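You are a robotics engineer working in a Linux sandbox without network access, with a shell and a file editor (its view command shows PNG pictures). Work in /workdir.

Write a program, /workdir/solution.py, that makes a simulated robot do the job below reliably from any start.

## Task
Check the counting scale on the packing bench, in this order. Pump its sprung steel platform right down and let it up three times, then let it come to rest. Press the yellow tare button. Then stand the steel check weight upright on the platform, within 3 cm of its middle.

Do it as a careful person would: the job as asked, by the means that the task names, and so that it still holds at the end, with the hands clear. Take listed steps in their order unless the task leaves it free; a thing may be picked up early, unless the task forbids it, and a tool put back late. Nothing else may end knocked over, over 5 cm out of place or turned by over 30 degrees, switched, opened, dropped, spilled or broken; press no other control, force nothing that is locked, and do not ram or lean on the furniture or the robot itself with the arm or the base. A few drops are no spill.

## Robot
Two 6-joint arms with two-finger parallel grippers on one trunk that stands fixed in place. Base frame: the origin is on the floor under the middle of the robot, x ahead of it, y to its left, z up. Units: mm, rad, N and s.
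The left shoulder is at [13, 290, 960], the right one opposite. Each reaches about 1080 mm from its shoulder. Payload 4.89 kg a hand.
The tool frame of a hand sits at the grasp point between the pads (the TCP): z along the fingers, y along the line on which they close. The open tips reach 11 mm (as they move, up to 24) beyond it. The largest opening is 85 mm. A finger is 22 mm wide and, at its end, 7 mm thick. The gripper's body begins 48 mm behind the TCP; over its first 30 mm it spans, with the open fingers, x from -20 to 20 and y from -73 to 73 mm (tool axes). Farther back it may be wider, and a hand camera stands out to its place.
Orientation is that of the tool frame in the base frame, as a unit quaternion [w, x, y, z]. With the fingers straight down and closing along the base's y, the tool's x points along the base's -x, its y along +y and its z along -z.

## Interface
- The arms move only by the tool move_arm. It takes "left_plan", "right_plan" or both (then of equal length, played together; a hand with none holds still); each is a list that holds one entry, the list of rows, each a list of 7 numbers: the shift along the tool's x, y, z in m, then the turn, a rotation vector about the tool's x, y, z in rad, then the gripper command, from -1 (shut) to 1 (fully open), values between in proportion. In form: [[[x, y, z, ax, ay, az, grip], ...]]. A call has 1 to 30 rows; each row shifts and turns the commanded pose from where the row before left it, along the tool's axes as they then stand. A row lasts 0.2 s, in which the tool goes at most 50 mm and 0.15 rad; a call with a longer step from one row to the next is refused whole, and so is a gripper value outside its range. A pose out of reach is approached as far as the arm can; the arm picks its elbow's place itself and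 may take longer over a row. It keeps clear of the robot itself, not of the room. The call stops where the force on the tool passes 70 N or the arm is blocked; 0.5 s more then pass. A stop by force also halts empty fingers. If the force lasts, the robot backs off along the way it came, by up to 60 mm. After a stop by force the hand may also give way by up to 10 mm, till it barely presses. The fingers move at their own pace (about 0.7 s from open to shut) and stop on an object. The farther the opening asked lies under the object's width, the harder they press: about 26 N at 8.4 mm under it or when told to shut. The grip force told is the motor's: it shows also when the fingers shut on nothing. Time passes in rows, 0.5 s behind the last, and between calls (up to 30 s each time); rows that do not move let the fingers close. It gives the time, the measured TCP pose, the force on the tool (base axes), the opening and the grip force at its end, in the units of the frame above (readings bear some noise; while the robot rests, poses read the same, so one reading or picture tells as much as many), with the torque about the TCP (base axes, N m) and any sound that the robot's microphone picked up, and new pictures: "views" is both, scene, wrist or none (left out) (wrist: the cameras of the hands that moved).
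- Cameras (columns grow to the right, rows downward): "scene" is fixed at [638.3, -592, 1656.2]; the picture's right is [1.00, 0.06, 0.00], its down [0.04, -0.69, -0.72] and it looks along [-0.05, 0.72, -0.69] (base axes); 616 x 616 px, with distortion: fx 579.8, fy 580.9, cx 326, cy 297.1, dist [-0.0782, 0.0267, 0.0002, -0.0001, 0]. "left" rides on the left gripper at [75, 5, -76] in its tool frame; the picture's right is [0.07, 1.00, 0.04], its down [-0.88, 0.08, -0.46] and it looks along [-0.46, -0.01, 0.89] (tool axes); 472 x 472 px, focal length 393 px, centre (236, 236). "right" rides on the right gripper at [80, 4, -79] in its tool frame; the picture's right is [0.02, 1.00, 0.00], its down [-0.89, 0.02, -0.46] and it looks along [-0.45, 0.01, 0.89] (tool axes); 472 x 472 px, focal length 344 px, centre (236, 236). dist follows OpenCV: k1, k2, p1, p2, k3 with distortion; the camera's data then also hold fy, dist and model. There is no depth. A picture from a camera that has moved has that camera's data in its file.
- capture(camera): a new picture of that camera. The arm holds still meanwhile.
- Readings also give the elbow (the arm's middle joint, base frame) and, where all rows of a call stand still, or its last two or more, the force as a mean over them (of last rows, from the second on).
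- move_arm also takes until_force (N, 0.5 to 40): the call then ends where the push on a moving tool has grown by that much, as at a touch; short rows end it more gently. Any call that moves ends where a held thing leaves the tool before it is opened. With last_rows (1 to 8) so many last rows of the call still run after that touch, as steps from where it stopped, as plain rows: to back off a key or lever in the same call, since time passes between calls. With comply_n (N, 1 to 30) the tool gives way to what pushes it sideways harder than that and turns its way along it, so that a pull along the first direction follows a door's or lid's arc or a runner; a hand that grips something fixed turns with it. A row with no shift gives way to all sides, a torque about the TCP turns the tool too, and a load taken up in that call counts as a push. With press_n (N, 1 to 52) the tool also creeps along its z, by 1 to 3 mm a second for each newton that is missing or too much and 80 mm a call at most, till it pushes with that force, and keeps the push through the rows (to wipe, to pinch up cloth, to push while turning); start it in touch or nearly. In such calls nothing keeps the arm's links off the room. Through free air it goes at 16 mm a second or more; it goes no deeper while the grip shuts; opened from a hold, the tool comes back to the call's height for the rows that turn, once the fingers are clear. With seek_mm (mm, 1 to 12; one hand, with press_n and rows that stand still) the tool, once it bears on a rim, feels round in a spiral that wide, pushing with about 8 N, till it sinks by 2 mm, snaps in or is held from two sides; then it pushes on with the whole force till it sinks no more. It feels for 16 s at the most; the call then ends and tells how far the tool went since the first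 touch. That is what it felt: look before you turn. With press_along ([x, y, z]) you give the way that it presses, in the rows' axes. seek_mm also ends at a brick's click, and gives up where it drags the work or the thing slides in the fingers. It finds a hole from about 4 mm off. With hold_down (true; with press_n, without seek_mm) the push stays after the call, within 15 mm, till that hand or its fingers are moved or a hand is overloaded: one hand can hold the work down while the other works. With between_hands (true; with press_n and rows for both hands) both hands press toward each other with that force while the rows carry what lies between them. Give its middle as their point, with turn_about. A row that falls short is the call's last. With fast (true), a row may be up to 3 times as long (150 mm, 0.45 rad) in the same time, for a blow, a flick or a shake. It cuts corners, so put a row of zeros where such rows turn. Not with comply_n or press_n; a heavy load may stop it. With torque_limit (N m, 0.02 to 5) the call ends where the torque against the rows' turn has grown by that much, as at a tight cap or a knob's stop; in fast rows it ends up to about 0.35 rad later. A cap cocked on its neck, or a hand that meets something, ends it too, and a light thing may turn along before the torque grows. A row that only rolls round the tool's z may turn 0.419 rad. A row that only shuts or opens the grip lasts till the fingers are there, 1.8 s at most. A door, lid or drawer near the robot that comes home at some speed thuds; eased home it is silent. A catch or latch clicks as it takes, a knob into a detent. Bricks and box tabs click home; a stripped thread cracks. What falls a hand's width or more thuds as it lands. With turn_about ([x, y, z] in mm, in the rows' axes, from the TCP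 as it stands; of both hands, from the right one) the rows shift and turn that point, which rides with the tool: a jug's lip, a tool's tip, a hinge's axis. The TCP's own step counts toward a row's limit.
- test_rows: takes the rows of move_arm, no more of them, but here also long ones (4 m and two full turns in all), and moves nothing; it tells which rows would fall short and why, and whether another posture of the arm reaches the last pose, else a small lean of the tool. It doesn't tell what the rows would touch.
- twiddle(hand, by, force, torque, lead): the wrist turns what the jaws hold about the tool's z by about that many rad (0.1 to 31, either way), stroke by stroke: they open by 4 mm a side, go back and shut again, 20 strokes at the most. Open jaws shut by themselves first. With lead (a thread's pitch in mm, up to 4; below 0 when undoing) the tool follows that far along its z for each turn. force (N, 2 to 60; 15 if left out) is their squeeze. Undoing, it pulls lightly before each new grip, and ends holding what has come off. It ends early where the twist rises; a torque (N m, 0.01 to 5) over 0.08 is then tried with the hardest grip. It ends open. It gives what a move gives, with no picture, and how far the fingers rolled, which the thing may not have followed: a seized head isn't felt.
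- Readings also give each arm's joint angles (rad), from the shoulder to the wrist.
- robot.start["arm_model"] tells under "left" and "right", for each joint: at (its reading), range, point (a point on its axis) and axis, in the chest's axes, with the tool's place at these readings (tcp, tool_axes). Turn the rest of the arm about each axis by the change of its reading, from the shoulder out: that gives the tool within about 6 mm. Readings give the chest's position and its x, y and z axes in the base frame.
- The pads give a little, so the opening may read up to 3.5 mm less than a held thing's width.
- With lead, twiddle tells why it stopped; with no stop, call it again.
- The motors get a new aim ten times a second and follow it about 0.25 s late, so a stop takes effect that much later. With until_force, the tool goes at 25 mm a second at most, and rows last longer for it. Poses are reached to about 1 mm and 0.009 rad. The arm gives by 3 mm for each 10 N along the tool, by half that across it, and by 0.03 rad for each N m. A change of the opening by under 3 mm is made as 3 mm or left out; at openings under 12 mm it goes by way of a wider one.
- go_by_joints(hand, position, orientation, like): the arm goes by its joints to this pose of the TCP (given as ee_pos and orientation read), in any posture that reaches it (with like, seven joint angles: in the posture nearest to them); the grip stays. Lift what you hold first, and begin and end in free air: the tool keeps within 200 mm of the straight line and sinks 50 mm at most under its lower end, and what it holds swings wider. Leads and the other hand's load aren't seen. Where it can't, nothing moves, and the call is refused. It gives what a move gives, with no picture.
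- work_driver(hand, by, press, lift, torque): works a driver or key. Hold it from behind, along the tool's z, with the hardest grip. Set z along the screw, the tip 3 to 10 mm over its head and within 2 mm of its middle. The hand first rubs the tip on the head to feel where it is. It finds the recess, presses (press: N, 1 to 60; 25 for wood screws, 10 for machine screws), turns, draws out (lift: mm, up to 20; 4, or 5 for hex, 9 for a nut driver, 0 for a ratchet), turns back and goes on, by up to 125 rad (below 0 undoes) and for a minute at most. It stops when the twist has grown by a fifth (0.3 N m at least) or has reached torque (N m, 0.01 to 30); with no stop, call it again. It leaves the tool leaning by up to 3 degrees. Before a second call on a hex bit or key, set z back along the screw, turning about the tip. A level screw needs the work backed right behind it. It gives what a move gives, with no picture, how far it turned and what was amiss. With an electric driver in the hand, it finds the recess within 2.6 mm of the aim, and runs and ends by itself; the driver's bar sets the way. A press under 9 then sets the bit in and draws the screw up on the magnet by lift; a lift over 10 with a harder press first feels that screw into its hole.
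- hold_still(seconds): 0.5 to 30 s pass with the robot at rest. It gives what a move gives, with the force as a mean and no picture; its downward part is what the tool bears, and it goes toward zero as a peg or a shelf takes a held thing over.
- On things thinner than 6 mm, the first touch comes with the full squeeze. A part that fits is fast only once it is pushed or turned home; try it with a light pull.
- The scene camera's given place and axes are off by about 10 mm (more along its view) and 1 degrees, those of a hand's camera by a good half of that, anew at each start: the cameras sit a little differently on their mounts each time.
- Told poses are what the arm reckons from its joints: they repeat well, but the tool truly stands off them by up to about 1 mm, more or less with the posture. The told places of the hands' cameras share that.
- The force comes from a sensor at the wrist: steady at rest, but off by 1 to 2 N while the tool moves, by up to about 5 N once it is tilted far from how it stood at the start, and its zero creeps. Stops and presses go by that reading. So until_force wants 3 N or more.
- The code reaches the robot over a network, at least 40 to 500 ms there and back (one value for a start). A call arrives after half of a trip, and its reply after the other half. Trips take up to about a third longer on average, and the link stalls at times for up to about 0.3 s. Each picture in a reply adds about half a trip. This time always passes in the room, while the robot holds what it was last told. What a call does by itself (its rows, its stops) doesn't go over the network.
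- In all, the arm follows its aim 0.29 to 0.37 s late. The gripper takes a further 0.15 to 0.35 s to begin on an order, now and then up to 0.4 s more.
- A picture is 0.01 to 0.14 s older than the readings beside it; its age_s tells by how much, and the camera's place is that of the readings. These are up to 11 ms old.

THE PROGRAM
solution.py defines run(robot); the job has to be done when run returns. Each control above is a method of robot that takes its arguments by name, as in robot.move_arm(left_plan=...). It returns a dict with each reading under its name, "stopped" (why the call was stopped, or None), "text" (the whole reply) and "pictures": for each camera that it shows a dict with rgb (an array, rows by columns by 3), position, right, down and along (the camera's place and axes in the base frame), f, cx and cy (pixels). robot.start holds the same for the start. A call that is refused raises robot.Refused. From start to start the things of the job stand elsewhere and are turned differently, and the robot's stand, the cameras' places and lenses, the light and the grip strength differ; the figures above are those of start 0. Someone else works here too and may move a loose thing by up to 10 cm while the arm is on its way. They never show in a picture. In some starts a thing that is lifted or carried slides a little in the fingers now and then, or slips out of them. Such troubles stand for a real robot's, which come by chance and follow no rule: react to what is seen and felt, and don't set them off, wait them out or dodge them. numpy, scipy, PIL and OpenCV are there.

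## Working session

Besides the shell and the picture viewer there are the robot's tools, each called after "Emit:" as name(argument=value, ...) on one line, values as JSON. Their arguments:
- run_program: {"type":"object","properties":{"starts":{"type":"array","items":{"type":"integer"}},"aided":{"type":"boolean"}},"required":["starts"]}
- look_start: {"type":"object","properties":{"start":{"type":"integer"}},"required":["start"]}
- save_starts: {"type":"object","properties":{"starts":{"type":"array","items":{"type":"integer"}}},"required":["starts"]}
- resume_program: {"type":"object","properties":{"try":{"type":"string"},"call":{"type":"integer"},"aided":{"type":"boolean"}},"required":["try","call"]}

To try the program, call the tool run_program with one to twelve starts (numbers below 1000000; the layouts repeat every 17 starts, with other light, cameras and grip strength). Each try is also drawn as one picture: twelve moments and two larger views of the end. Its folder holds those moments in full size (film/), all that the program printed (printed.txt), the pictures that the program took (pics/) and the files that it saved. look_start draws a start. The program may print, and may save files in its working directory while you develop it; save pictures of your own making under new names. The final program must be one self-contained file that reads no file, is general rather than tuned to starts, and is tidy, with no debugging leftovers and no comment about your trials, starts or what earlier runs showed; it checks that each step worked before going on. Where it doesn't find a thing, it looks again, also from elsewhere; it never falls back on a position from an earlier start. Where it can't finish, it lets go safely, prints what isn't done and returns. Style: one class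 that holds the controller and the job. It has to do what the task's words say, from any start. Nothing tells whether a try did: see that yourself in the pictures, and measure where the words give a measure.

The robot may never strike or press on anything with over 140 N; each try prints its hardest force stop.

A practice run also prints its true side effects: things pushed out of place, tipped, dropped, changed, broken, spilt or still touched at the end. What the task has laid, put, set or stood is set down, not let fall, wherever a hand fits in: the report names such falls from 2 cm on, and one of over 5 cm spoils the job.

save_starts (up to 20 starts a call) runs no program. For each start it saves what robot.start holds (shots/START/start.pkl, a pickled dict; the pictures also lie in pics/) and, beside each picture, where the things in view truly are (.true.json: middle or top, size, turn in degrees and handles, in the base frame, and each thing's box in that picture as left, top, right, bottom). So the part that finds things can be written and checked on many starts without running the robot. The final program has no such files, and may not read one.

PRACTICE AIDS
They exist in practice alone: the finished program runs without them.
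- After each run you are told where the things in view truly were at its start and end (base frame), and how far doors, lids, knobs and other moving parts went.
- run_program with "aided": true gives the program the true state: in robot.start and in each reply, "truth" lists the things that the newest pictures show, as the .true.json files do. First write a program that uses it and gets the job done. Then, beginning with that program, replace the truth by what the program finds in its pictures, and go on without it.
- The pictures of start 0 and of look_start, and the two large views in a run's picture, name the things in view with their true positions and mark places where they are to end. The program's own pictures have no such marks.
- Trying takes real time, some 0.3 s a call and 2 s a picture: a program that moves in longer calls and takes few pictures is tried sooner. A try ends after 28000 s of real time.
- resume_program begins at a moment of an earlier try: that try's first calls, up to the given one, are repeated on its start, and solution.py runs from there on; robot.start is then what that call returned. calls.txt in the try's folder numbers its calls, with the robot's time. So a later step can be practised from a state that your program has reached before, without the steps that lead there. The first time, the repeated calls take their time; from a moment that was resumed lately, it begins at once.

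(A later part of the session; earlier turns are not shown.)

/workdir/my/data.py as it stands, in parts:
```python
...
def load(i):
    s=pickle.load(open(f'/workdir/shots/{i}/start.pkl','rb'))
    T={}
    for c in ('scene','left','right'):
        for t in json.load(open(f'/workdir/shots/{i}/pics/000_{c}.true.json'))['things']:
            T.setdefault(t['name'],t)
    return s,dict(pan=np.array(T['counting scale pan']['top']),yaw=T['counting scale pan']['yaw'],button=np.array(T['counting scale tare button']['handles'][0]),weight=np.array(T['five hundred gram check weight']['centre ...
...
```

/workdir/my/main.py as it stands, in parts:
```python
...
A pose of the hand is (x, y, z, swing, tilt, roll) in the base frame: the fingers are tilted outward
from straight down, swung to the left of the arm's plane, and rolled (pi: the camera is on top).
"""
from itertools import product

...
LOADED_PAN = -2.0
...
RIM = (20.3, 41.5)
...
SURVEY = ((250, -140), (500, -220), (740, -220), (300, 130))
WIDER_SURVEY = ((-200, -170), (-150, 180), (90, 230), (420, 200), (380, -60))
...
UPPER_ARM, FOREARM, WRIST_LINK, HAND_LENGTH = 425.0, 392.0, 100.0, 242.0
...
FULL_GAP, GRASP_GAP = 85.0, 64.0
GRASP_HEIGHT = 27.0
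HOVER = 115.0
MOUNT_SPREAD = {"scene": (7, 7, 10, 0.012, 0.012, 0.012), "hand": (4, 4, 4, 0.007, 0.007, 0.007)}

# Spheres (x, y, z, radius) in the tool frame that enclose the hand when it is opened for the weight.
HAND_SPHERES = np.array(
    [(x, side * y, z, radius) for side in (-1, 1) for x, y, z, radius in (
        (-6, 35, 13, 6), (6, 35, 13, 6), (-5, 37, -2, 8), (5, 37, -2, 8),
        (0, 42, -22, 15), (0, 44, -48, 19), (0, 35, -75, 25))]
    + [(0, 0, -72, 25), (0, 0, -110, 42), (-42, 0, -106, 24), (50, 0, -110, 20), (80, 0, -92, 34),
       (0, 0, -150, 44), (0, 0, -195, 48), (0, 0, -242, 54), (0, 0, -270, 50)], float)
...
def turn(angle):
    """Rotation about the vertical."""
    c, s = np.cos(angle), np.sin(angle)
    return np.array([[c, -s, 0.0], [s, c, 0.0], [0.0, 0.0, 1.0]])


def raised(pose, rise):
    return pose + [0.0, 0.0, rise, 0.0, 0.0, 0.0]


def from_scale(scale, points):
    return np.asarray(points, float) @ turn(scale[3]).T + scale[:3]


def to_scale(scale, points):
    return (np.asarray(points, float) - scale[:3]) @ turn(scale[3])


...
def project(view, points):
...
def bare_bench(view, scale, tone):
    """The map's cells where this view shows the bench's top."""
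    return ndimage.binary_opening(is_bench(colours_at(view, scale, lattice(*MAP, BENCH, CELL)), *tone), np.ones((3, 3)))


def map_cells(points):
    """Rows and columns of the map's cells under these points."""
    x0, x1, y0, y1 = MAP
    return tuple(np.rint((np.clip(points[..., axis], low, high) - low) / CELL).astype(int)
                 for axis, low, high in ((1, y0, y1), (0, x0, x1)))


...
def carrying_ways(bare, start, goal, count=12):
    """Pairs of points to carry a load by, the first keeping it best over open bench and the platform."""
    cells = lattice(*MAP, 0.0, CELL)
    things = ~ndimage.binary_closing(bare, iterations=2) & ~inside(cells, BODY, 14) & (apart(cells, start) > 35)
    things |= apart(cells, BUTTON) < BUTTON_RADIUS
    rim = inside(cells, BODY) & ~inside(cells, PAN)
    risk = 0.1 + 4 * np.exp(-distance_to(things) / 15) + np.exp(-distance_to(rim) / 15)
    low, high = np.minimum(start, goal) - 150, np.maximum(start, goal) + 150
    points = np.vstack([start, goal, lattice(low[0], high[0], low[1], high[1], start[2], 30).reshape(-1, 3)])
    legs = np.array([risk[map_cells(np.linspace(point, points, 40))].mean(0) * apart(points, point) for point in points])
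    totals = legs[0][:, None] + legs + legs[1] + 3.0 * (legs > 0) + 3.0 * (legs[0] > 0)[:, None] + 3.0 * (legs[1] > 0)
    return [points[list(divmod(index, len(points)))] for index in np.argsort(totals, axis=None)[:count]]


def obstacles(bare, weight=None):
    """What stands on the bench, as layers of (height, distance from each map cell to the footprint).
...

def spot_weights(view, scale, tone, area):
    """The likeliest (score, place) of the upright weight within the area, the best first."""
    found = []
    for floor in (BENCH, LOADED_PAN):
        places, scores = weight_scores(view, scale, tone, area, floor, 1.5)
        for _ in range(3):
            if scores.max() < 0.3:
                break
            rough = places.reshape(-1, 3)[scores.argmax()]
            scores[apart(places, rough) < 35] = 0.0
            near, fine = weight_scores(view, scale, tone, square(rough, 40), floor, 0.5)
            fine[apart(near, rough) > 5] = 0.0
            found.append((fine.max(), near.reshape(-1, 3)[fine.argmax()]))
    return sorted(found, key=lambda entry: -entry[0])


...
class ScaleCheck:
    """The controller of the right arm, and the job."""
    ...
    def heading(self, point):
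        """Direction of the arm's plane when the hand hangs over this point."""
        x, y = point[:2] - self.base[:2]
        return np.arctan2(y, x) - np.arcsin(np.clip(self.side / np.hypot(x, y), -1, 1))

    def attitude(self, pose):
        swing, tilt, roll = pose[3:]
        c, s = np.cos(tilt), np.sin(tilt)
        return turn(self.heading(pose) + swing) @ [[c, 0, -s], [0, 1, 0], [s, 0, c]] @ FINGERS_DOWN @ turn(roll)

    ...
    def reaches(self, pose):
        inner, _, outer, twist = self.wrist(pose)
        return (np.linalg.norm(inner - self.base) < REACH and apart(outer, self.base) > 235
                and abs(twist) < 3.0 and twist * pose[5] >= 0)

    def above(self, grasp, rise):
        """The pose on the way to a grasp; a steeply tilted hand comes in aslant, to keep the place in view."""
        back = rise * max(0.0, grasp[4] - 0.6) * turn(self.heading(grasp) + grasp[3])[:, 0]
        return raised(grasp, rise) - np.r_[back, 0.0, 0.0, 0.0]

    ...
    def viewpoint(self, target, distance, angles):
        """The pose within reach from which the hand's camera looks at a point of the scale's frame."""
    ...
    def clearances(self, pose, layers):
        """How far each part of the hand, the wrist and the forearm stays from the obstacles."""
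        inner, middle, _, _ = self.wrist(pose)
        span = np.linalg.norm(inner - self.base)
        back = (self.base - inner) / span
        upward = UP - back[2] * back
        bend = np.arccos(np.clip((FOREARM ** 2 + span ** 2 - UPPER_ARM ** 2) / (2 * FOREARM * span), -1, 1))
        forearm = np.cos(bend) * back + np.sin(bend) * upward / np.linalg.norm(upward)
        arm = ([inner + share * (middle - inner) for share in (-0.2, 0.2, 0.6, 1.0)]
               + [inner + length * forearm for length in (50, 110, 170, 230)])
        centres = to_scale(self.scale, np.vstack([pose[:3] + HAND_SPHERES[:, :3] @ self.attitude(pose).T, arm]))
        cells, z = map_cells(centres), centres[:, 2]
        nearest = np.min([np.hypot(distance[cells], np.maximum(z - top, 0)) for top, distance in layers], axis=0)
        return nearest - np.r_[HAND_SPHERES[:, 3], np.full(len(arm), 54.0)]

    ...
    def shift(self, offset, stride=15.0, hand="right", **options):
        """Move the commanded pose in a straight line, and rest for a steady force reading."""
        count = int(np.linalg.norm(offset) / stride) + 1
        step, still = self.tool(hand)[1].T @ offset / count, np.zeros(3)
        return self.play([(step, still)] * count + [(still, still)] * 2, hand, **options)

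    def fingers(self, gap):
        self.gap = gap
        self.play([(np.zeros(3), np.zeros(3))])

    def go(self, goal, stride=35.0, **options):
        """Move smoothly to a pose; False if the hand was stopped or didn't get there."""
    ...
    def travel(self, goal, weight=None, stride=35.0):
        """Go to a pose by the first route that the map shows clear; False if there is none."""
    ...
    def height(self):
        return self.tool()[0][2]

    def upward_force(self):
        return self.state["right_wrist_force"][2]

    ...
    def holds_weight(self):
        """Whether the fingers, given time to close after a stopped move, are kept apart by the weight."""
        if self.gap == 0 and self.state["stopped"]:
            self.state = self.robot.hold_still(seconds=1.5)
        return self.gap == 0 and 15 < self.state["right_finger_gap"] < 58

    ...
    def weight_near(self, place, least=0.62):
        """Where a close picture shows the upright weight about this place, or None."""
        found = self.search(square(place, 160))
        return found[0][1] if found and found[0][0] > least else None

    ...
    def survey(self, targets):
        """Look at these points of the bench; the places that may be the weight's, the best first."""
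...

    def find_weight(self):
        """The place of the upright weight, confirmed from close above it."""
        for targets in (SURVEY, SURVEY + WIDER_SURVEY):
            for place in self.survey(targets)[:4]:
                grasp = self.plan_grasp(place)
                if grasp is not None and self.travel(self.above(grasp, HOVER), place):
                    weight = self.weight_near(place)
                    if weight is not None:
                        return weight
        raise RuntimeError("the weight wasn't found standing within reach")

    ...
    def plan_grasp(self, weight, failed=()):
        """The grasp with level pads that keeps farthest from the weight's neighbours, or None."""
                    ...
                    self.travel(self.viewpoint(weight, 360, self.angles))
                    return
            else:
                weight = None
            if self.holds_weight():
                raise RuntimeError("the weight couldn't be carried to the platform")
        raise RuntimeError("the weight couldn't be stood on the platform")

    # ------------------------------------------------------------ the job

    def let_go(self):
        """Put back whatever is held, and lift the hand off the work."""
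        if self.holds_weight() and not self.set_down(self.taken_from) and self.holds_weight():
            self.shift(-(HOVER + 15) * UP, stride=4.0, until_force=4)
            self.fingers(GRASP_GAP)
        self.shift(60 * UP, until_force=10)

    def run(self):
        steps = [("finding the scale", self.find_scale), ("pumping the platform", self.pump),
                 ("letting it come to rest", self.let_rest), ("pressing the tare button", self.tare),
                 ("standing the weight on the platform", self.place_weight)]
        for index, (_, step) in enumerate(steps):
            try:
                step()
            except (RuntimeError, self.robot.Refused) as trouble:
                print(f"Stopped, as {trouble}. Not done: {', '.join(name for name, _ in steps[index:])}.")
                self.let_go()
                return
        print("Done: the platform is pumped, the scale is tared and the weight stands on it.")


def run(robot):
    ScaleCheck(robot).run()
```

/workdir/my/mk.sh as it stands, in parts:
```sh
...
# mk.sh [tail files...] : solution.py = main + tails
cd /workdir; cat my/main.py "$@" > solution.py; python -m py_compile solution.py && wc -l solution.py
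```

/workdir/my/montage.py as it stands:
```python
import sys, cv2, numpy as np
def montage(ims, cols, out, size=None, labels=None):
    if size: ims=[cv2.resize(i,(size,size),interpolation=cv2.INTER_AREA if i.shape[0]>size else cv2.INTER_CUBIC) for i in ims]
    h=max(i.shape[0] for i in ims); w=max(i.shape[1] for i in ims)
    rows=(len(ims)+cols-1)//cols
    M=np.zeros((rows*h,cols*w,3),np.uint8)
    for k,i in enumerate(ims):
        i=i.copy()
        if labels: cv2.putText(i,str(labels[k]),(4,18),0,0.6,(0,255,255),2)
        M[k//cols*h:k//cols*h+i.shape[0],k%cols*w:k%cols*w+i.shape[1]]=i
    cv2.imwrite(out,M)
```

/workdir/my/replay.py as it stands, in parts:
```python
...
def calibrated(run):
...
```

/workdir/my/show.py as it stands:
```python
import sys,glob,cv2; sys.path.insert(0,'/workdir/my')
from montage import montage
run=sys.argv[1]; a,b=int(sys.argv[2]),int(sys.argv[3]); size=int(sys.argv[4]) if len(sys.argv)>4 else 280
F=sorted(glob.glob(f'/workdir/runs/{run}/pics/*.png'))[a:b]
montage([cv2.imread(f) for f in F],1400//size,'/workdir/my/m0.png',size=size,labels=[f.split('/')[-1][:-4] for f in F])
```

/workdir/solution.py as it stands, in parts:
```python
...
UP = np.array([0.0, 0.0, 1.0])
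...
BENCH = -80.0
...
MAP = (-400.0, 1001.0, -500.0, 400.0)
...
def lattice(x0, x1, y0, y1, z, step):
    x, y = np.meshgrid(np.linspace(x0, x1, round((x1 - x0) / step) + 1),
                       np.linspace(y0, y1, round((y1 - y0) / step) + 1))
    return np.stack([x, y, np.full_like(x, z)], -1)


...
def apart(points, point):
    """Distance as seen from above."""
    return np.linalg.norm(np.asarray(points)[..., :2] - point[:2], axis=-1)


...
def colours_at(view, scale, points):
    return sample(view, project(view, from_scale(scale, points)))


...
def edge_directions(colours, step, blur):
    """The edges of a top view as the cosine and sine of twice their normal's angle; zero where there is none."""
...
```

```bash
cd /workdir && head -c 2500 runs/013_start30/printed.txt; echo; ls runs/013_start30/pics | wc -l; python my/show.py 013_start30 10 35 280
```

```text
DBG scale [752.91 186.27 962.69   5.42] 3
; survey [[556, -248], [450, -220], [406, -110], [315, -90], [370, -265], [338, 32]]; 0.89@560,-251; 0.89@560,-250; 0.90@560,-250; 0.78@560,-249; pick True 41.6; 
STOP 143.6 stopped in row 14 (right hand): the held thing left the tool; the comm; travel False; survey [[200, -168], [397, -4], [450, -220], [315, -90], [370, -265], [382, -133]]; 0.89@200,-165; 0.89@200,-165; 0.85@200,-164; 0.71@200,-164; pick True 41.9; 
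STOP 197.0 stopped in row 8 (right hand): the held thing left the tool; the comma; travel False; survey [[155, -92], [429, -273], [399, -5], [315, -90], [370, -268]]; 0.88@155,-92; 0.87@155,-92; 0.90@154,-91; 
STOP 240.7 stopped in row 6 (right hand): the force on the tool changed by as muc; 0.86@156,-91; 0.91@155,-92; 0.92@155,-92; 
STOP 255.3 stopped in row 11 (right hand): the force on the tool changed by as mu; 0.91@155,-92; 0.85@157,-92; 0.93@155,-92; 
STOP 269.7 stopped in row 7 (right hand): the force on the tool changed by as muc; 0.78@157,-91; 0.82@155,-92; 
STOP 280.3 stopped in row 14 (right hand): the force on the tool changed by as mu; 0.85@155,-92; 0.87@155,-92; 0.90@154,-92; 
STOP 293.6 stopped in row 6 (right hand): the force on the tool changed by as muc; 0.86@155,-92; 0.91@155,-92; 0.92@155,-92; 
STOP 308.5 stopped in row 12 (right hand): the force on the tool changed by as mu; 0.91@155,-92; pick False 64.3; survey [[155, -92], [396, -4], [406, -111], [432, -272], [315, -90], [370, -265], [338, 32]]; 0.87@155,-92; 0.88@155,-92; 0.90@154,-91; 
STOP 353.3 stopped in row 6 (right hand): the force on the tool changed by as muc; 0.87@155,-91; 0.91@155,-92; 0.93@155,-92; 
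STOP 368.0 stopped in row 12 (right hand): the force on the tool changed by as mu; 0.91@155,-92; 0.73@158,-94; 0.94@155,-92; 
STOP 382.3 stopped in row 7 (right hand): the force on the tool changed by as muc; 0.78@158,-92; 0.83@155,-91; 
STOP 392.9 stopped in row 14 (right hand): the force on the tool changed by as mu; 0.85@155,-91; 0.87@155,-91; 0.90@154,-92; 
STOP 406.2 stopped in row 6 (right hand): the force on the tool changed by as muc; 0.87@155,-92; 0.91@155,-92; 0.92@155,-92; 
STOP 421.2 stopped in row 12 (right hand): the force on the tool changed by as mu; 0.91@155,-92; pick False 64.3; survey [[156, -92], [396, -4], [406, -110], [431, -272], [315, -90], [371, -264]]; 0.91@155,-92; 0.88@155,-91; 0.90@155,-91; 
STOP 466.7 stopped in row 6 (right hand): the force on the tool changed by as muc; 0.84@155,-92; 0.91@15
234
```

View /workdir/my/m0.png

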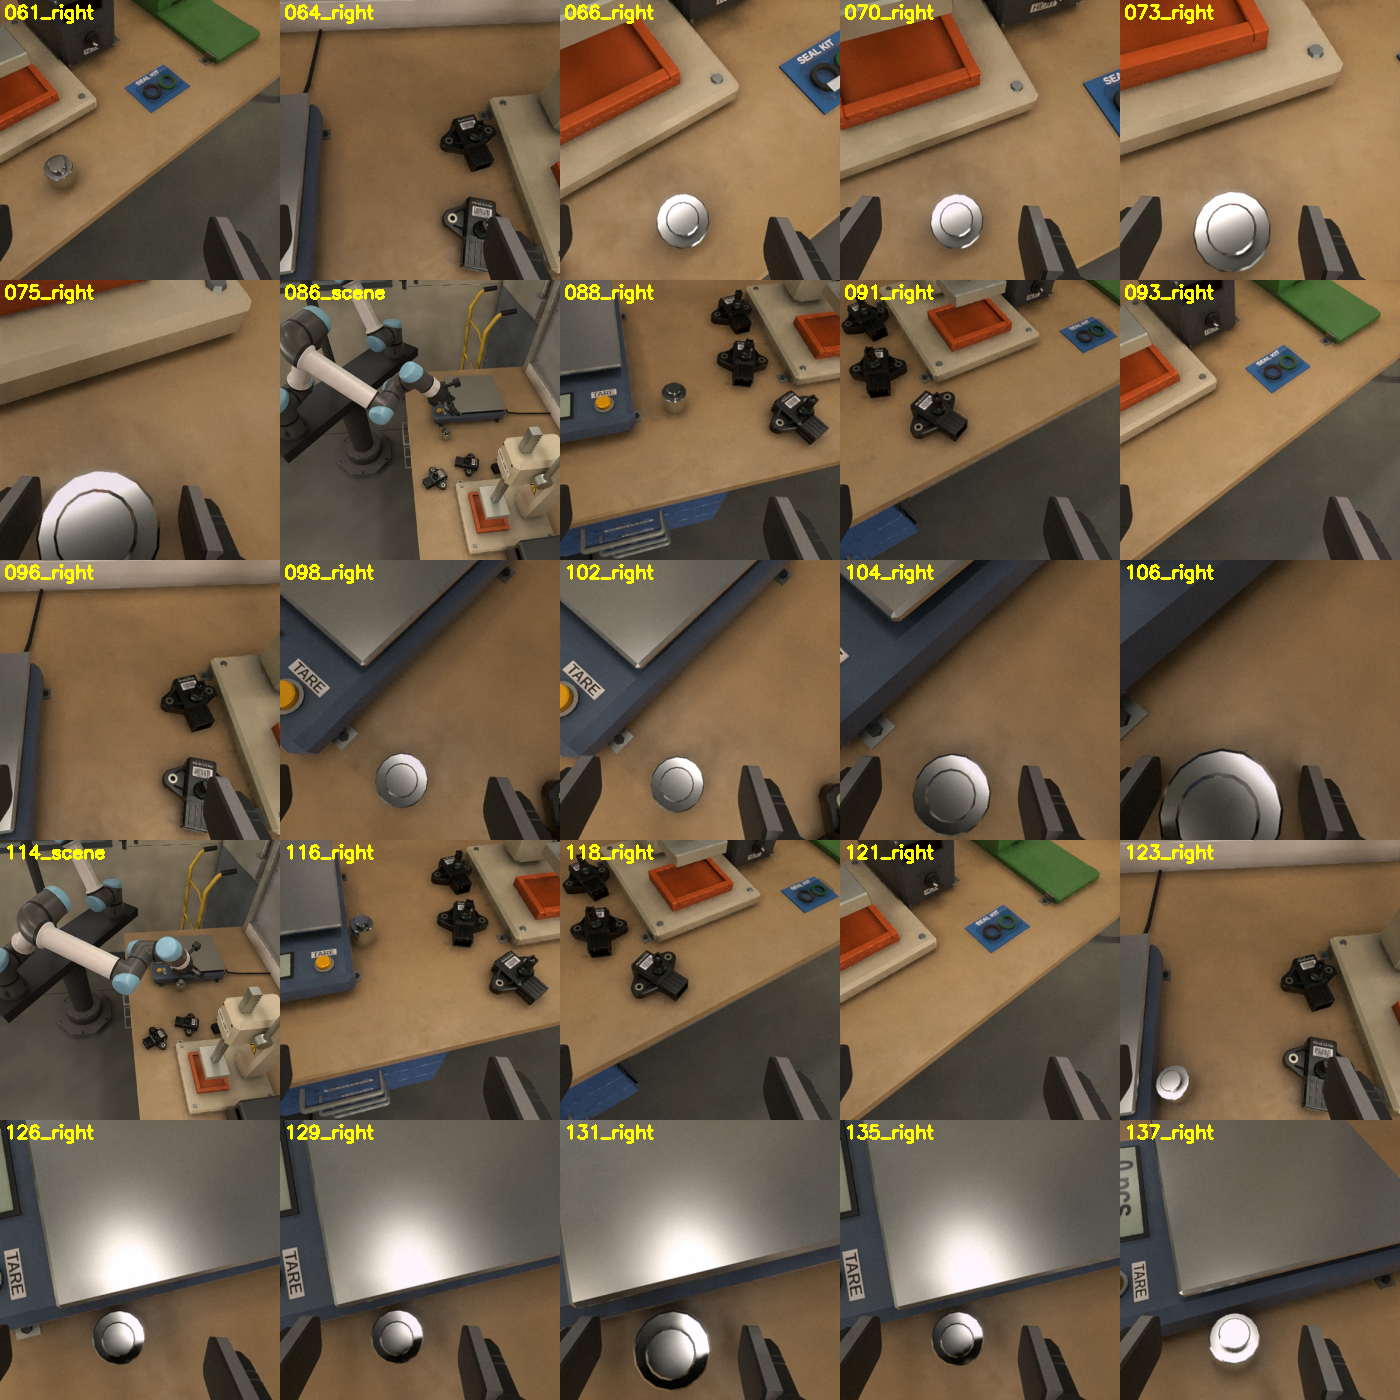

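```bash
cd /workdir && ls runs/013_start30; sed -n 126,140p runs/013_start30/calls.txt | cut -c1-400; cat runs/013_start30/pics/131_right.json; python my/show.py 013_start30 35 50 280
```

```text
calls.txt
film
film.png
pics
printed.txt
solution.py
126 286.6 s capture
127 290.8 s move_arm
128 291.2 s capture
129 293.6 s move_arm
130 296.1 s move_arm
131 296.6 s capture
132 299.6 s move_arm
133 300.1 s capture
134 304.5 s move_arm
135 304.9 s capture
136 308.5 s move_arm
137 311.4 s move_arm
138 311.8 s capture
139 313.8 s move_arm
140 314.3 s capture
{"position": [776.5, 32.7, 1066.5], "right": [0.896, 0.4417, 0.0458], "down": [0.4423, -0.8789, -0.1787], "along": [-0.0388, 0.1804, -0.9828], "f": 423.7, "cx": 236.0, "cy": 236.0, "age_s": 0.032}
```

View /workdir/my/m0.png

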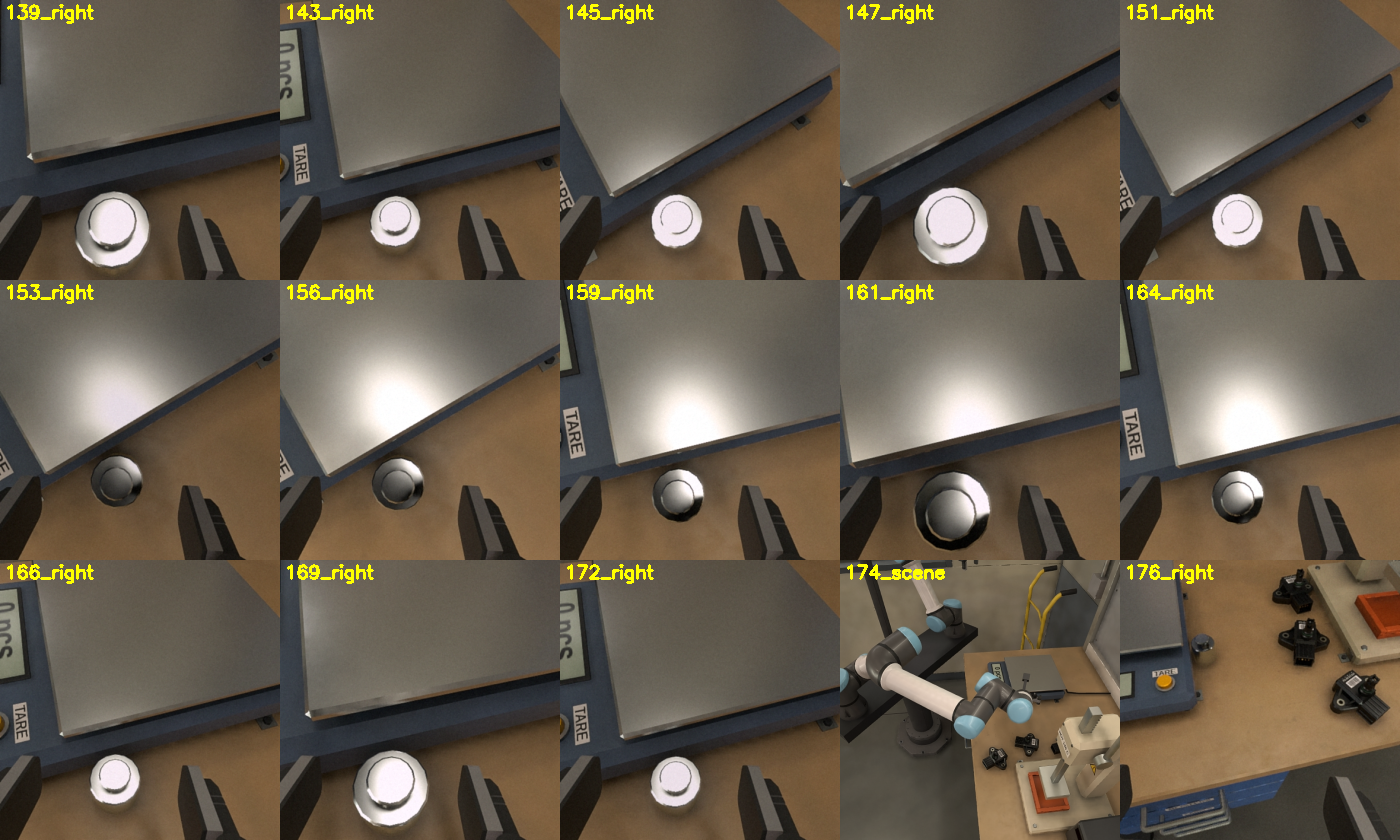

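```bash
cd /workdir && cat my/t_route.py | head -40; cat > my/t_grasp.py <<'EOF'
import sys,pickle; sys.path[:0]=['/workdir','/workdir/my']
import numpy as np, solution as S, replay
def offline(run, upto=None):
    n=int(run.split('start')[1]); V,pose,tone=replay.calibrated(run)
    class R: start=pickle.load(open(f'/workdir/shots/{n}/start.pkl','rb'))
    c=S.ScaleCheck(R); c.scale=pose; c.tones=tone
    c.bare=np.any([S.bare_bench(v,pose,tone['right']) for k,v in list(V.items())[:upto] if k.endswith('right') and k!='000_right'],axis=0)
    c.angles=np.array([0.25,0.9,np.pi])
    return c,V
if __name__=='__main__':
    c,V=offline('013_start30',40)
    w=np.array([155.,-92,-80]); failed=[]; L=S.obstacles(c.bare,w)
    print(S.to_scale(c.scale,c.base), np.degrees(c.heading(S.from_scale(c.scale,w))-c.scale[3])%360)
    for i in range(6):
        g=c.plan_grasp(w,failed); failed.append(g)
        print(g[3:], [(r,int(c.clearances(c.above(g,r),L).argmin()),round(c.clearances(c.above(g,r),L).min())) for r in (60,50,40,30,20,10,0)])
EOF
python my/t_grasp.py; grep -n "row" runs/013_start30/printed.txt | head -3
```

```text
from replay import *; import cv2,time; from montage import montage
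ims=[]
for run in sys.argv[1:]:
    V,pose,tone=calibrated(run); R=[v for k,v in V.items() if k.endswith('right') and k!='000_right']
    bare=np.any([S.bare_bench(v,pose,tone['right']) for v in R[:2]+R[4:9]],0)
    s,t=data.load(int(run.split('start')[1])%17); w=S.spot_weights(R[8],pose,tone['right'],S.MAP)[0][1]
    W=S.carrying_ways(bare,w,np.array([0,0,w[2]]))
    im=np.dstack([bare*np.uint8(200)]*3).copy()
    L=S.obstacles(bare,w)
    for (top,d),col in zip(L[3:],((90,40,0),(0,120,0),(0,0,140))): im[d==0]=col
    P=np.vstack([w,W[0],[0,0,0]]); r,c=S.map_cells(P)
    cv2.polylines(im,[np.c_[c,r].astype(np.int32)],False,(0,0,255),2); ims.append(im[::-1][20:-30,30:-60].copy())
montage(ims,3,'m0.png')
[  10.71 -920.6    -2.57] 70.94961537826032
[1.6  0.55 3.14] [(60, 1, 6), (50, 1, 4), (40, 1, 0), (30, 1, 0), (20, 1, 0), (10, 1, 0), (0, 1, 0)]
[1.6  0.95 3.14] [(60, 1, 23), (50, 1, 16), (40, 1, 9), (30, 1, 6), (20, 1, 3), (10, 1, 0), (0, 1, -3)]
[1.3  0.85 3.14] [(60, 1, 9), (50, 1, 6), (40, 1, -2), (30, 1, -3), (20, 1, -6), (10, 1, -6), (0, 1, -6)]
[1.3  0.45 3.14] [(60, 1, -3), (50, 1, -3), (40, 1, -6), (30, 1, -6), (20, 1, -6), (10, 1, -6), (0, 1, -6)]
[1.6  0.55 3.14] [(60, 1, 6), (50, 1, 4), (40, 1, 0), (30, 1, 0), (20, 1, 0), (10, 1, 0), (0, 1, 0)]
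[1.6  0.95 3.14] [(60, 1, 23), (50, 1, 16), (40, 1, 9), (30, 1, 6), (20, 1, 3), (10, 1, 0), (0, 1, -3)]
3:STOP 143.6 stopped in row 14 (right hand): the held thing left the tool; the comm; travel False; survey [[200, -168], [397, -4], [450, -220], [315, -90], [370, -265], [382, -133]]; 0.89@200,-165; 0.89@200,-165; 0.85@200,-164; 0.71@200,-164; pick True 41.9; 
4:STOP 197.0 stopped in row 8 (right hand): the held thing left the tool; the comma; travel False; survey [[155, -92], [429, -273], [399, -5], [315, -90], [370, -268]]; 0.88@155,-92; 0.87@155,-92; 0.90@154,-91; 
5:STOP 240.7 stopped in row 6 (right hand): the force on the tool changed by as muc; 0.86@156,-91; 0.91@155,-92; 0.92@155,-92; 
```

```bash
cd /workdir && ls my runs | head -80 && python - <<'EOF'
import sys,pickle; sys.path[:0]=['/workdir','/workdir/my']
import numpy as np, cv2, solution as S
from montage import montage
ims=[];labs=[]
for r in ('011_start28','011_start32'):
    scale,tones,log=pickle.load(open(f'runs/{r}/drop.pkl','rb'))
    T=[t for v,t in log if t][-1][0]; print(r,T)
    c=np.array(T['centre'])
    for v,t in log:
        u=S.project(v,c[None])[0]; d=np.linalg.norm(c-v['position']); h=int(60*v['focal'][0]/d)
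        if 0<u[0]<v['rgb'].shape[1] and 0<u[1]<v['rgb'].shape[0]:
            ims.append(cv2.getRectSubPix(np.ascontiguousarray(v['rgb'][...,::-1]),(2*h,2*h),(float(u[0]),float(u[1])))); labs.append(f"{r[-2:]} {v['camera']} {d:.0f}")
montage(ims,5,'my/m0.png',size=240,labels=labs)
EOF
```

```text
my:
aided.py
data.py
dbg_tail.py
exp_drop.py
m0.png
m1.png
m2.png
main.py
measure.py
mk.sh
montage.py
prep.py
replay.py
sc.pkl
show.py
t_b.py
t_b2.py
t_dims.py
t_grasp.py
t_l.py
t_map.py
t_route.py
t_scale.py
t_w.py
t_w2.py
t_w3.py
t_w4.py
v3_dbg.py
vis.py

runs:
004_start0
005_start0
006_start0
007_start0
008_start1
008_start10
008_start14
008_start2
008_start5
008_start7
008_start8
008_start9
009_start17
009_start26
009_start27
010_start18
010_start19
010_start20
010_start21
010_start22
010_start23
010_start24
010_start25
011_start28
011_start29
011_start30
011_start31
011_start32
011_start33
012_start22
012_start30
012_start31
012_start34
012_start35
012_start36
012_start37
012_start38
012_start39
012_start43
013_start22
013_start30
013_start40
013_start41
013_start42
013_start44
013_start45
013_start46
011_start28 {'name': 'five hundred gram check weight', 'centre': [875.0, -160.0, 909.0], 'size': [42.0, 42.0, 53.0], 'yaw': 161.0, 'tilt': 90, 'foot_top_z': [881.0, 938.0]}
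011_start32 {'name': 'five hundred gram check weight', 'centre': [860.0, -76.0, 909.0], 'size': [42.0, 42.0, 53.0], 'yaw': -15.0, 'tilt': 90, 'foot_top_z': [884.0, 934.0]}
```

View /workdir/my/m0.png

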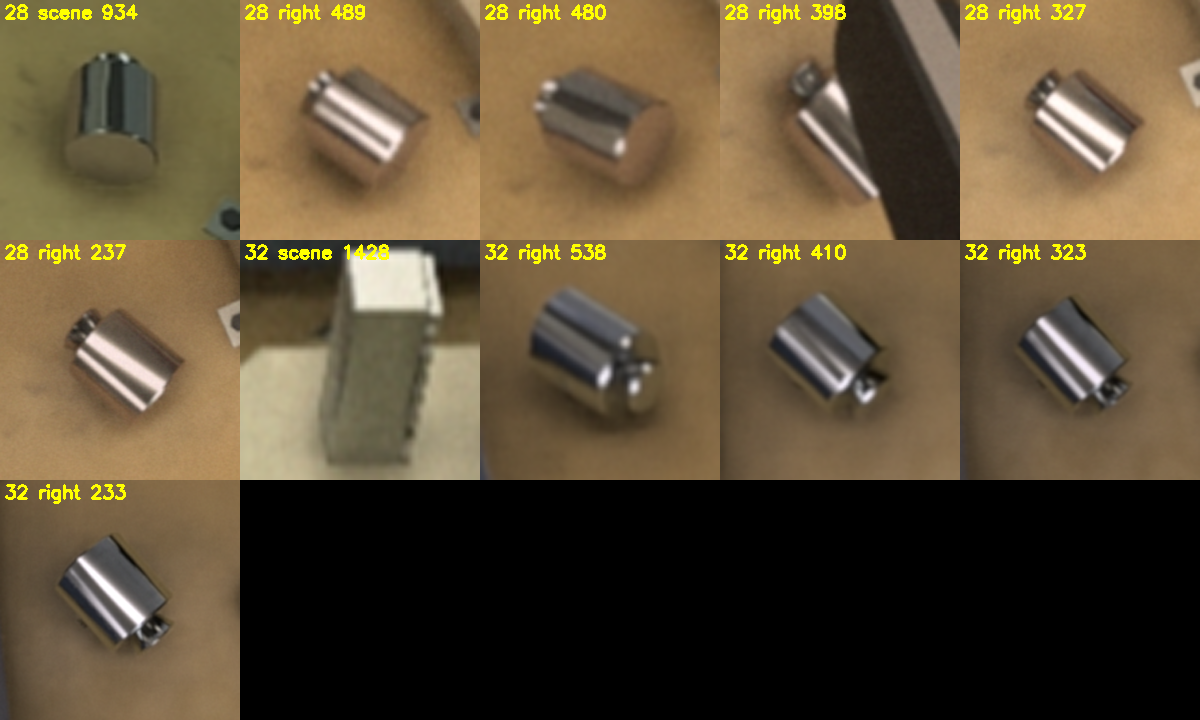

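```bash
cd /workdir && cat > my/lying.py <<'EOF'
import sys,pickle,glob,time; sys.path[:0]=['/workdir','/workdir/my']
import numpy as np, cv2, solution as S
from solution import *
np.set_printoptions(suppress=True,precision=2,linewidth=200)
def lying_terms(view, scale, area, floor, step=1.5):
    places = lattice(*area, floor, step)
    distance = np.linalg.norm(from_scale(scale, places.mean((0, 1))) - view["position"])
    blur = max(1.0, step, distance / view["focal"][0])
    cosine, sine = edge_directions(colours_at(view, scale, places + 30 * UP), step, blur)
    edges = cosine + 1j * sine
    stripes = ndimage.gaussian_filter(edges, 8 / step)
    rows, columns = np.tile(np.nonzero(np.abs(stripes) > 0.4), 2)
    axes = np.exp(0.5j * np.angle(-stripes[rows, columns])) * np.repeat([1, -1], len(rows) // 2)
    def along(*rectangle):
        points = lattice(*rectangle, 0, 4).reshape(-1, 3) @ [1, 1j, 0]
        at = (columns + 1j * rows)[:, None] + axes[:, None] * points / step
        return ndimage.map_coordinates(edges, [at.imag, at.real], order=0) / -axes[:, None] ** 2
    T = np.array([along(-21, 8, -14, 14).real.mean(1), -along(-27, -27, -12, 12).real.mean(1), -along(14, 14, -14, 14).real.mean(1),
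         np.abs(along(19, 25, -8, 8)).mean(1), -along(25, 25, -8, 8).real.mean(1),
         np.abs(along(-42, -34, -16, 16)).mean(1), np.abs(along(33, 41, -16, 16)).mean(1),
         np.abs(along(-24, 24, 29, 33)).mean(1), np.abs(along(-24, 24, -33, -29)).mean(1)]).T
    return places[rows, columns], axes, T
def score(T):
    return (np.clip(T[:,0],0,1)*np.clip((T[:,1]+T[:,2]+T[:,3]+T[:,4]*0.5)/3.5,0,1)*(1-np.sort(T[:,5:],1)[:,:3].mean(1)))**0.5
if __name__=='__main__':
    for r in ('011_start28','011_start32'):
        scale,tones,log=pickle.load(open(f'runs/{r}/drop.pkl','rb'))
        T=[t for v,t in log if t][-1][0]; c=to_scale(scale,T['centre']); print(r,c)
        for v,t in log:
            t0=time.time(); P,A,T=lying_terms(v,scale,MAP,BENCH); s=score(T); near=apart(P,c)<20
            out=f"{v['camera']} {np.linalg.norm(from_scale(scale,c)-v['position']):.0f} "
            for m in (near,~near):
                if m.any():
                    i=np.argmax(s*m); out+=f"| {s[i]:.2f} {P[i,:2].round()} {np.degrees(np.angle(A[i])):.0f} {T[i] if m is near else ''}"
                    if m is near:
                        o=near&((A*np.conj(A[i])).real<0); out+=f" flip {s[o].max():.2f}"
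            print(out, round(time.time()-t0,1))
EOF
python my/lying.py
```

```text
011_start28 [ 356.52 -140.75  -58.52]
scene 934 | 0.52 [ 348. -132.] 118 [ 0.85  0.54 -0.2   0.7   0.65  0.37  0.09  0.28  0.2 ] flip 0.34| 0.44 [  -7. -148.] 149  2.1
right 489 | 0.56 [ 356. -137.] 118 [0.89 0.7  0.13 0.72 0.5  0.59 0.17 0.72 0.2 ] flip 0.52| 0.43 [252. -40.] -33  0.9
right 480 | 0.52 [ 352. -136.] 117 [0.81 0.29 0.21 0.72 0.55 0.51 0.15 0.38 0.15] flip 0.41| 0.41 [623. -53.] 93  0.8
right 510 | 0.41 [ 821. -221.] 7  0.9
right 398 | 0.43 [ 348. -143.] 111 [ 0.71 -0.13  0.51  0.67  0.63  0.48  0.34  0.39  0.28] flip 0.34| 0.39 [  96. -107.] -94  0.7
right 327 | 0.59 [ 358. -138.] 119 [ 0.95  0.67 -0.04  0.78  0.78  0.49  0.17  0.52  0.2 ] flip 0.55| 0.42 [227. -20.] -163  0.4
right 237 | 0.55 [ 356. -138.] 120 [0.94 0.56 0.03 0.61 0.77 0.58 0.16 0.48 0.19] flip 0.55| 0.40 [ 506. -106.] -89  0.3
011_start32 [191.14  11.8  -59.45]
scene 1428 | 0.18 [198.  30.] -13 [ 0.37  0.71 -0.37  0.46 -0.41  0.6   0.56  0.38  0.87] flip 0.16| 0.43 [ 690. -226.] -115  3.2
right 538 | 0.48 [184.  26.] 125 [0.83 0.13 0.47 0.61 0.07 0.68 0.17 0.39 0.06] flip 0.43| 0.51 [286. -71.] 171  1.2
right 588 | 0.53 [539. -16.] -0  1.0
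right 661 | 0.42 [ 730. -280.] -27  0.9
right 410 | 0.52 [184.  24.] 129 [0.92 0.52 0.36 0.58 0.01 0.72 0.23 0.49 0.18] flip 0.51| 0.44 [275.  90.] -39  0.8
right 323 | 0.58 [191.  10.] -53 [0.96 0.46 0.47 0.67 0.47 0.39 0.31 0.24 0.5 ] flip 0.54| 0.44 [264.  98.] 133  0.5
right 233 | 0.56 [191.   8.] -53 [0.91 0.1  0.6  0.66 0.66 0.42 0.25 0.26 0.33] flip 0.52| 0.43 [306. -38.] 74  0.4
```

```bash
cd /workdir && python - <<'EOF'
s = open('my/main.py').read()
def rep(a, b):
    global s
    assert s.count(a) == 1, (s.count(a), a)
    s = s.replace(a, b)
def between(a, b, new):
    global s
    i, j = s.index(a), s.index(b)
    s = s[:i] + new + s[j:]
rep('''from straight down, swung to the left of the arm's plane, and rolled (pi: the camera is on top).
''', '''from straight down, swung to the left of the arm's plane, and rolled (pi: the camera is on top).
The weight is given in the scale's frame, by the spot that it rests on and its axis from foot to knob.
''')
rep('''GRASP_HEIGHT = 27.0
''', '''GRASP_HEIGHT = 27.0
GRASP_TILTS = np.linspace(-0.55, 1.05, 17)
''')
rep('''            found.append((fine.max(), near.reshape(-1, 3)[fine.argmax()]))''',
    '''            found.append((fine.max(), np.r_[near.reshape(-1, 3)[fine.argmax()], UP]))''')
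rep('''    def attitude(self, pose):
''', '''    def pointing(self, pose):
        """The level direction in which the fingers are tilted."""
        return turn(self.heading(pose) + pose[3])[:, 0]

    def attitude(self, pose):
''')
rep('''        back = rise * max(0.0, grasp[4] - 0.6) * turn(self.heading(grasp) + grasp[3])[:, 0]
''', '''        back = rise * max(0.0, grasp[4] - 0.6) * self.pointing(grasp)
''')
rep('''        """How far each part of the hand, the wrist and the forearm stays from the obstacles."""''',
    '''        """How far each part of the hand and the forearm stays from the obstacles, and the arm from full stretch."""''')
rep('''        return nearest - np.r_[HAND_SPHERES[:, 3], np.full(len(arm), 54.0)]''',
    '''        return np.r_[nearest - np.r_[HAND_SPHERES[:, 3], np.full(len(arm), 54.0)], 2 * (UPPER_ARM + FOREARM - span)]''')
between('    def find_weight(self):', '    # ------------------------------------------------------------ the job', '''    def look_down(self, place):
        """The weight as it is seen from close above this place, or None."""
        grasp = self.plan_grasp(np.r_[place[:3], UP])
        if grasp is None or not self.travel(self.above(grasp, HOVER), place):
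            return None
        return self.weight_near(place)

    def find_weight(self):
        for targets in (SURVEY, SURVEY + WIDER_SURVEY):
            for place in self.survey(targets)[:4]:
                weight = self.look_down(place)
                if weight is not None:
                    return weight
        raise RuntimeError("the weight wasn't found within reach")

    def plan_placing(self, grasp, weight):
        """The pose that brings the weight to the platform's middle, upright if this grasp allows; or None."""
        axis = turn(self.scale[3]) @ weight[3:]
        tilt = grasp[4] + np.arctan2(axis @ self.pointing(grasp), axis[2])
        if not GRASP_TILTS[0] - 0.01 < tilt < GRASP_TILTS[-1] + 0.01:
            tilt = grasp[4]
        swings = np.linspace(0.25, 0.85, 4)
        swings = np.copysign(swings if tilt > 0 else np.pi - swings, grasp[5])
        for swing in sorted(swings, key=lambda swing: abs(swing - grasp[3])):
            pose = np.r_[from_scale(self.scale, GRASP_HEIGHT * UP), swing, tilt, grasp[5]]
            if self.reaches(pose) and self.reaches(raised(pose, HOVER)):
                return pose
        return None

    def grasp_options(self, weight, failed):
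        """Grasps with level pads across the weight's axis, each with a cost for its awkwardness."""
        centre = from_scale(self.scale, weight[:3] + GRASP_HEIGHT * UP)
        axis = turn(self.scale[3]) @ weight[3:]
        tilts = GRASP_TILTS[GRASP_TILTS > 0.1] if stands(weight) else GRASP_TILTS
        for tilt, swing, side, back in product(tilts, np.arange(0.2, 3.0, 0.1), (1, -1), (0, 7)):
            pose = np.r_[centre, side * swing, tilt, side * np.pi]
            askew = abs(np.cross(self.pointing(pose), axis)[2])
            if askew < 0.25:
                pose[:3] -= back * self.pointing(pose)
                yield pose, (0.3 * (tilt - 0.6) ** 2 + 0.03 * swing ** 2 + 0.05 * (side * self.angles[2] < 0)
                             + 0.1 * back + 40 * askew ** 2 + 30 * sum(apart(pose[3:], bad[3:]) < 0.2 for bad in failed))

    def plan_grasp(self, weight, failed=()):
        """The handiest grasp that keeps clear of the weight's neighbours, or None."""
        layers = obstacles(self.bare, weight)
        least, best = np.inf, None
        for pose, cost in sorted(self.grasp_options(weight, failed), key=lambda option: option[1]):
            if cost > least or not (self.reaches(pose) and self.reaches(raised(pose, HOVER))):
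                continue
            way = [pose, raised(pose, 25), self.above(pose, 50), raised(pose, HOVER), self.above(pose, HOVER)]
            room = np.array([self.clearances(stop, layers) for stop in way])
            cost += np.exp(-np.maximum(room, -15) / 5).sum()
            placing = self.plan_placing(pose, weight) if cost < least and room[-2:].min() > 0 else None
            if placing is not None:
                cost += 4.0 * (not stands(weight) and placing[4] == pose[4])
                if cost < least:
                    least, best = cost, pose
        return best

    def close_in(self, grasp, weight):
        """Lower the open fingers round the weight, watching a standing one; False if it moved or was touched."""
        aim = grasp[:2] - from_scale(self.scale, weight[:3])[:2]
        for rise, least in ((HOVER, 0.62), (50, 0.55), (0, 0.45)):
            if rise < HOVER and not self.go(self.above(grasp, rise), stride=6.0, until_force=8):
                return False
            if stands(weight):
                seen = self.weight_near(weight, least)
                if seen is None or not stands(seen) or apart(seen, weight) > 6:
                    return False
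                grasp[:2] = from_scale(self.scale, seen[:3])[:2] + aim
        return True

    def pick(self, weight):
        """Take the weight and lift it; the pose for placing it, or None if it got lost."""
        self.fingers(GRASP_GAP)
        failed = []
        for _ in range(6):
            grasp = self.plan_grasp(weight, failed)
            if grasp is None or not self.travel(self.above(grasp, HOVER), weight):
                return None
            placing = self.plan_placing(grasp, weight)
            if self.close_in(grasp, weight):
                self.fingers(0.0)
                if abs(self.state["right_finger_gap"] - 2 * RIM[0]) < 5:
                    self.taken_from = grasp
                    self.go(np.r_[grasp[:2], self.scale[2] + CARRY_HEIGHT, grasp[3:]], stride=20.0)
                    return placing if self.holds_weight() else None
                self.fingers(GRASP_GAP)
            self.go(self.above(grasp, HOVER), stride=20.0)
            seen = self.look_down(weight)
            if seen is None:
                return None
            failed = failed + [grasp] if apart(seen, weight) < 6 else []
            weight = seen
        return None

    def set_down(self, pose):
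        """Carry the weight over this pose, lower it till it is borne, and let go; False if it got lost."""
        over = np.r_[pose[:2], self.scale[2] + CARRY_HEIGHT, pose[3:]]
        if not (self.travel(over, to_scale(self.scale, self.taken_from[:3]), 25.0) and self.holds_weight()):
            return False
        self.shift(np.zeros(3))
        hanging = self.upward_force()
        while self.upward_force() - hanging < 3.5:
            if self.height() < pose[2] - 15 or not self.holds_weight():
                return False
            if self.upward_force() - hanging < 1.5:
                self.shift((pose[2] - 16 - self.height()) * UP, stride=3.0, until_force=3)
            self.shift(-1.0 * UP)
        self.fingers(GRASP_GAP)
        return self.go(self.above(self.pose(), HOVER), stride=20.0)

    def place_weight(self):
        """Stand the weight on the platform, and see from clear above that it stands in the middle."""
        middle, weight = LOADED_PAN * UP, None
        for _ in range(8):
            self.fingers(FULL_GAP)
            placing = self.pick(self.find_weight() if weight is None else weight)
            weight = self.look_down(middle) if placing is not None and self.set_down(placing) else None
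            if self.holds_weight():
                raise RuntimeError("the weight couldn't be carried to the platform")
            if weight is not None and stands(weight) and np.linalg.norm(weight[:3] - middle) < 20:
                self.travel(self.viewpoint(middle, 360, self.angles))
                return
        raise RuntimeError("the weight couldn't be stood on the platform")

''')
rep('''HOVER = 115.0
''', '''HOVER = 115.0
CARRY_HEIGHT = BENCH + GRASP_HEIGHT + HOVER
''')
rep('''def spot_weights(view''', '''def stands(weight):
    return weight[5] > 0.5


def spot_weights(view''')
rep('''                 ("standing the weight on the platform", self.place_weight)]''',
    '''                 ("mapping the bench", self.begin_map), ("standing the weight on the platform", self.place_weight)]''')
rep('''    legs = np.array([risk[map_cells(np.linspace(point, points, 40))].mean(0) * apart(points, point) for point in points])''',
    '''    legs = np.array([risk[map_cells(np.linspace(end, points, 40))].mean(0) * apart(points, end) for end in points])''')
open('my/main.py','w').write(s)
EOF
cp my/main.py solution.py
cat > my/t_g2.py <<'EOF'
from t_grasp import *; import time
c,V=offline('013_start30',40)
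for w in ([155.,-92,-80,0,0,1],[151.,-20,-80,0,0,1],[560,-250,-80,0,0,1],[0,0,-2,0,0,1],[200,-165,-80,0,0,1],[155,-92,-80,0,1,0],[155,-92,-80,0,-1,0],[160,-92,-80,1,0,0],[160,-92,-80,-1,0,0],[230,-200,-80,.6,.8,0],[0,0,-2,.6,.8,0],[0,0,-2,-.6,-.8,0],[0,0,-2,1,0,0],[0,0,-2,0.25,0.97,0]):
    w=np.array(w,float); t=time.time(); g=c.plan_grasp(w); L=S.obstacles(c.bare,w)
    print(w,None if g is None else (g[3:], round(S.apart(S.to_scale(c.scale,g[:3]),w)), [round(c.clearances(c.above(g,r),L).min()) for r in (115,50,25,0)], c.plan_placing(g,w)[3:]), round(time.time()-t,1))
EOF
python my/t_g2.py
```

```text
[155. -92. -80.   0.   0.   1.] (array([1.7 , 0.75, 3.14]), 7, [49, 18, 12, 9], array([0.85, 0.75, 3.14])) 0.7
[151. -20. -80.   0.   0.   1.] (array([1.4 , 0.85, 3.14]), 7, [57, 11, 0, -6], array([0.85, 0.85, 3.14])) 0.5
[ 560. -250.  -80.    0.    0.    1.] (array([0.2 , 0.55, 3.14]), 0, [92, 56, 46, 37], array([0.25, 0.55, 3.14])) 0.1
[ 0.  0. -2.  0.  0.  1.] (array([0.5 , 1.05, 3.14]), 0, [122, 57, 32, 7], array([0.45, 1.05, 3.14])) 0.3
[ 200. -165.  -80.    0.    0.    1.] (array([1.1 , 0.65, 3.14]), 0, [75, 34, 33, 30], array([0.85, 0.65, 3.14])) 0.2
[155. -92. -80.   0.   1.   0.] (array([0.5 , 0.55, 3.14]), 7, [42, -8, -15, -15], array([0.45, 0.55, 3.14])) 0.2
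[155. -92. -80.   0.  -1.   0.] (array([0.5 , 0.55, 3.14]), 7, [42, -8, -15, -15], array([0.45, 0.55, 3.14])) 0.2
[160. -92. -80.   1.   0.   0.] (array([-1.4 , -0.55, -3.14]), 0, [37, 11, 9, 9], array([-0.85,  1.02, -3.14])) 0.3
[160. -92. -80.  -1.   0.   0.] (array([-1.4 , -0.45, -3.14]), 0, [40, 11, 9, 9], array([-2.49, -0.45, -3.14])) 0.4
[ 230.  -200.   -80.     0.6    0.8    0. ] (array([-0.2 ,  0.55, -3.14]), 0, [94, 57, 41, 32], array([-0.25,  0.55, -3.14])) 0.3
[ 0.   0.  -2.   0.6  0.8  0. ] (array([-0.5 ,  1.05, -3.14]), 0, [122, 57, 32, 7], array([-0.45,  1.05, -3.14])) 0.2
[ 0.   0.  -2.  -0.6 -0.8  0. ] (array([-0.5 ,  1.05, -3.14]), 0, [122, 57, 32, 7], array([-2.29, -0.52, -3.14])) 0.1
[ 0.  0. -2.  1.  0.  0.] None 0.1
[ 0.    0.   -2.    0.25  0.97  0.  ] (array([-0.2 ,  0.95, -3.14]), 0, [122, 57, 32, 7], array([-0.25,  0.95, -3.14])) 0.1
```

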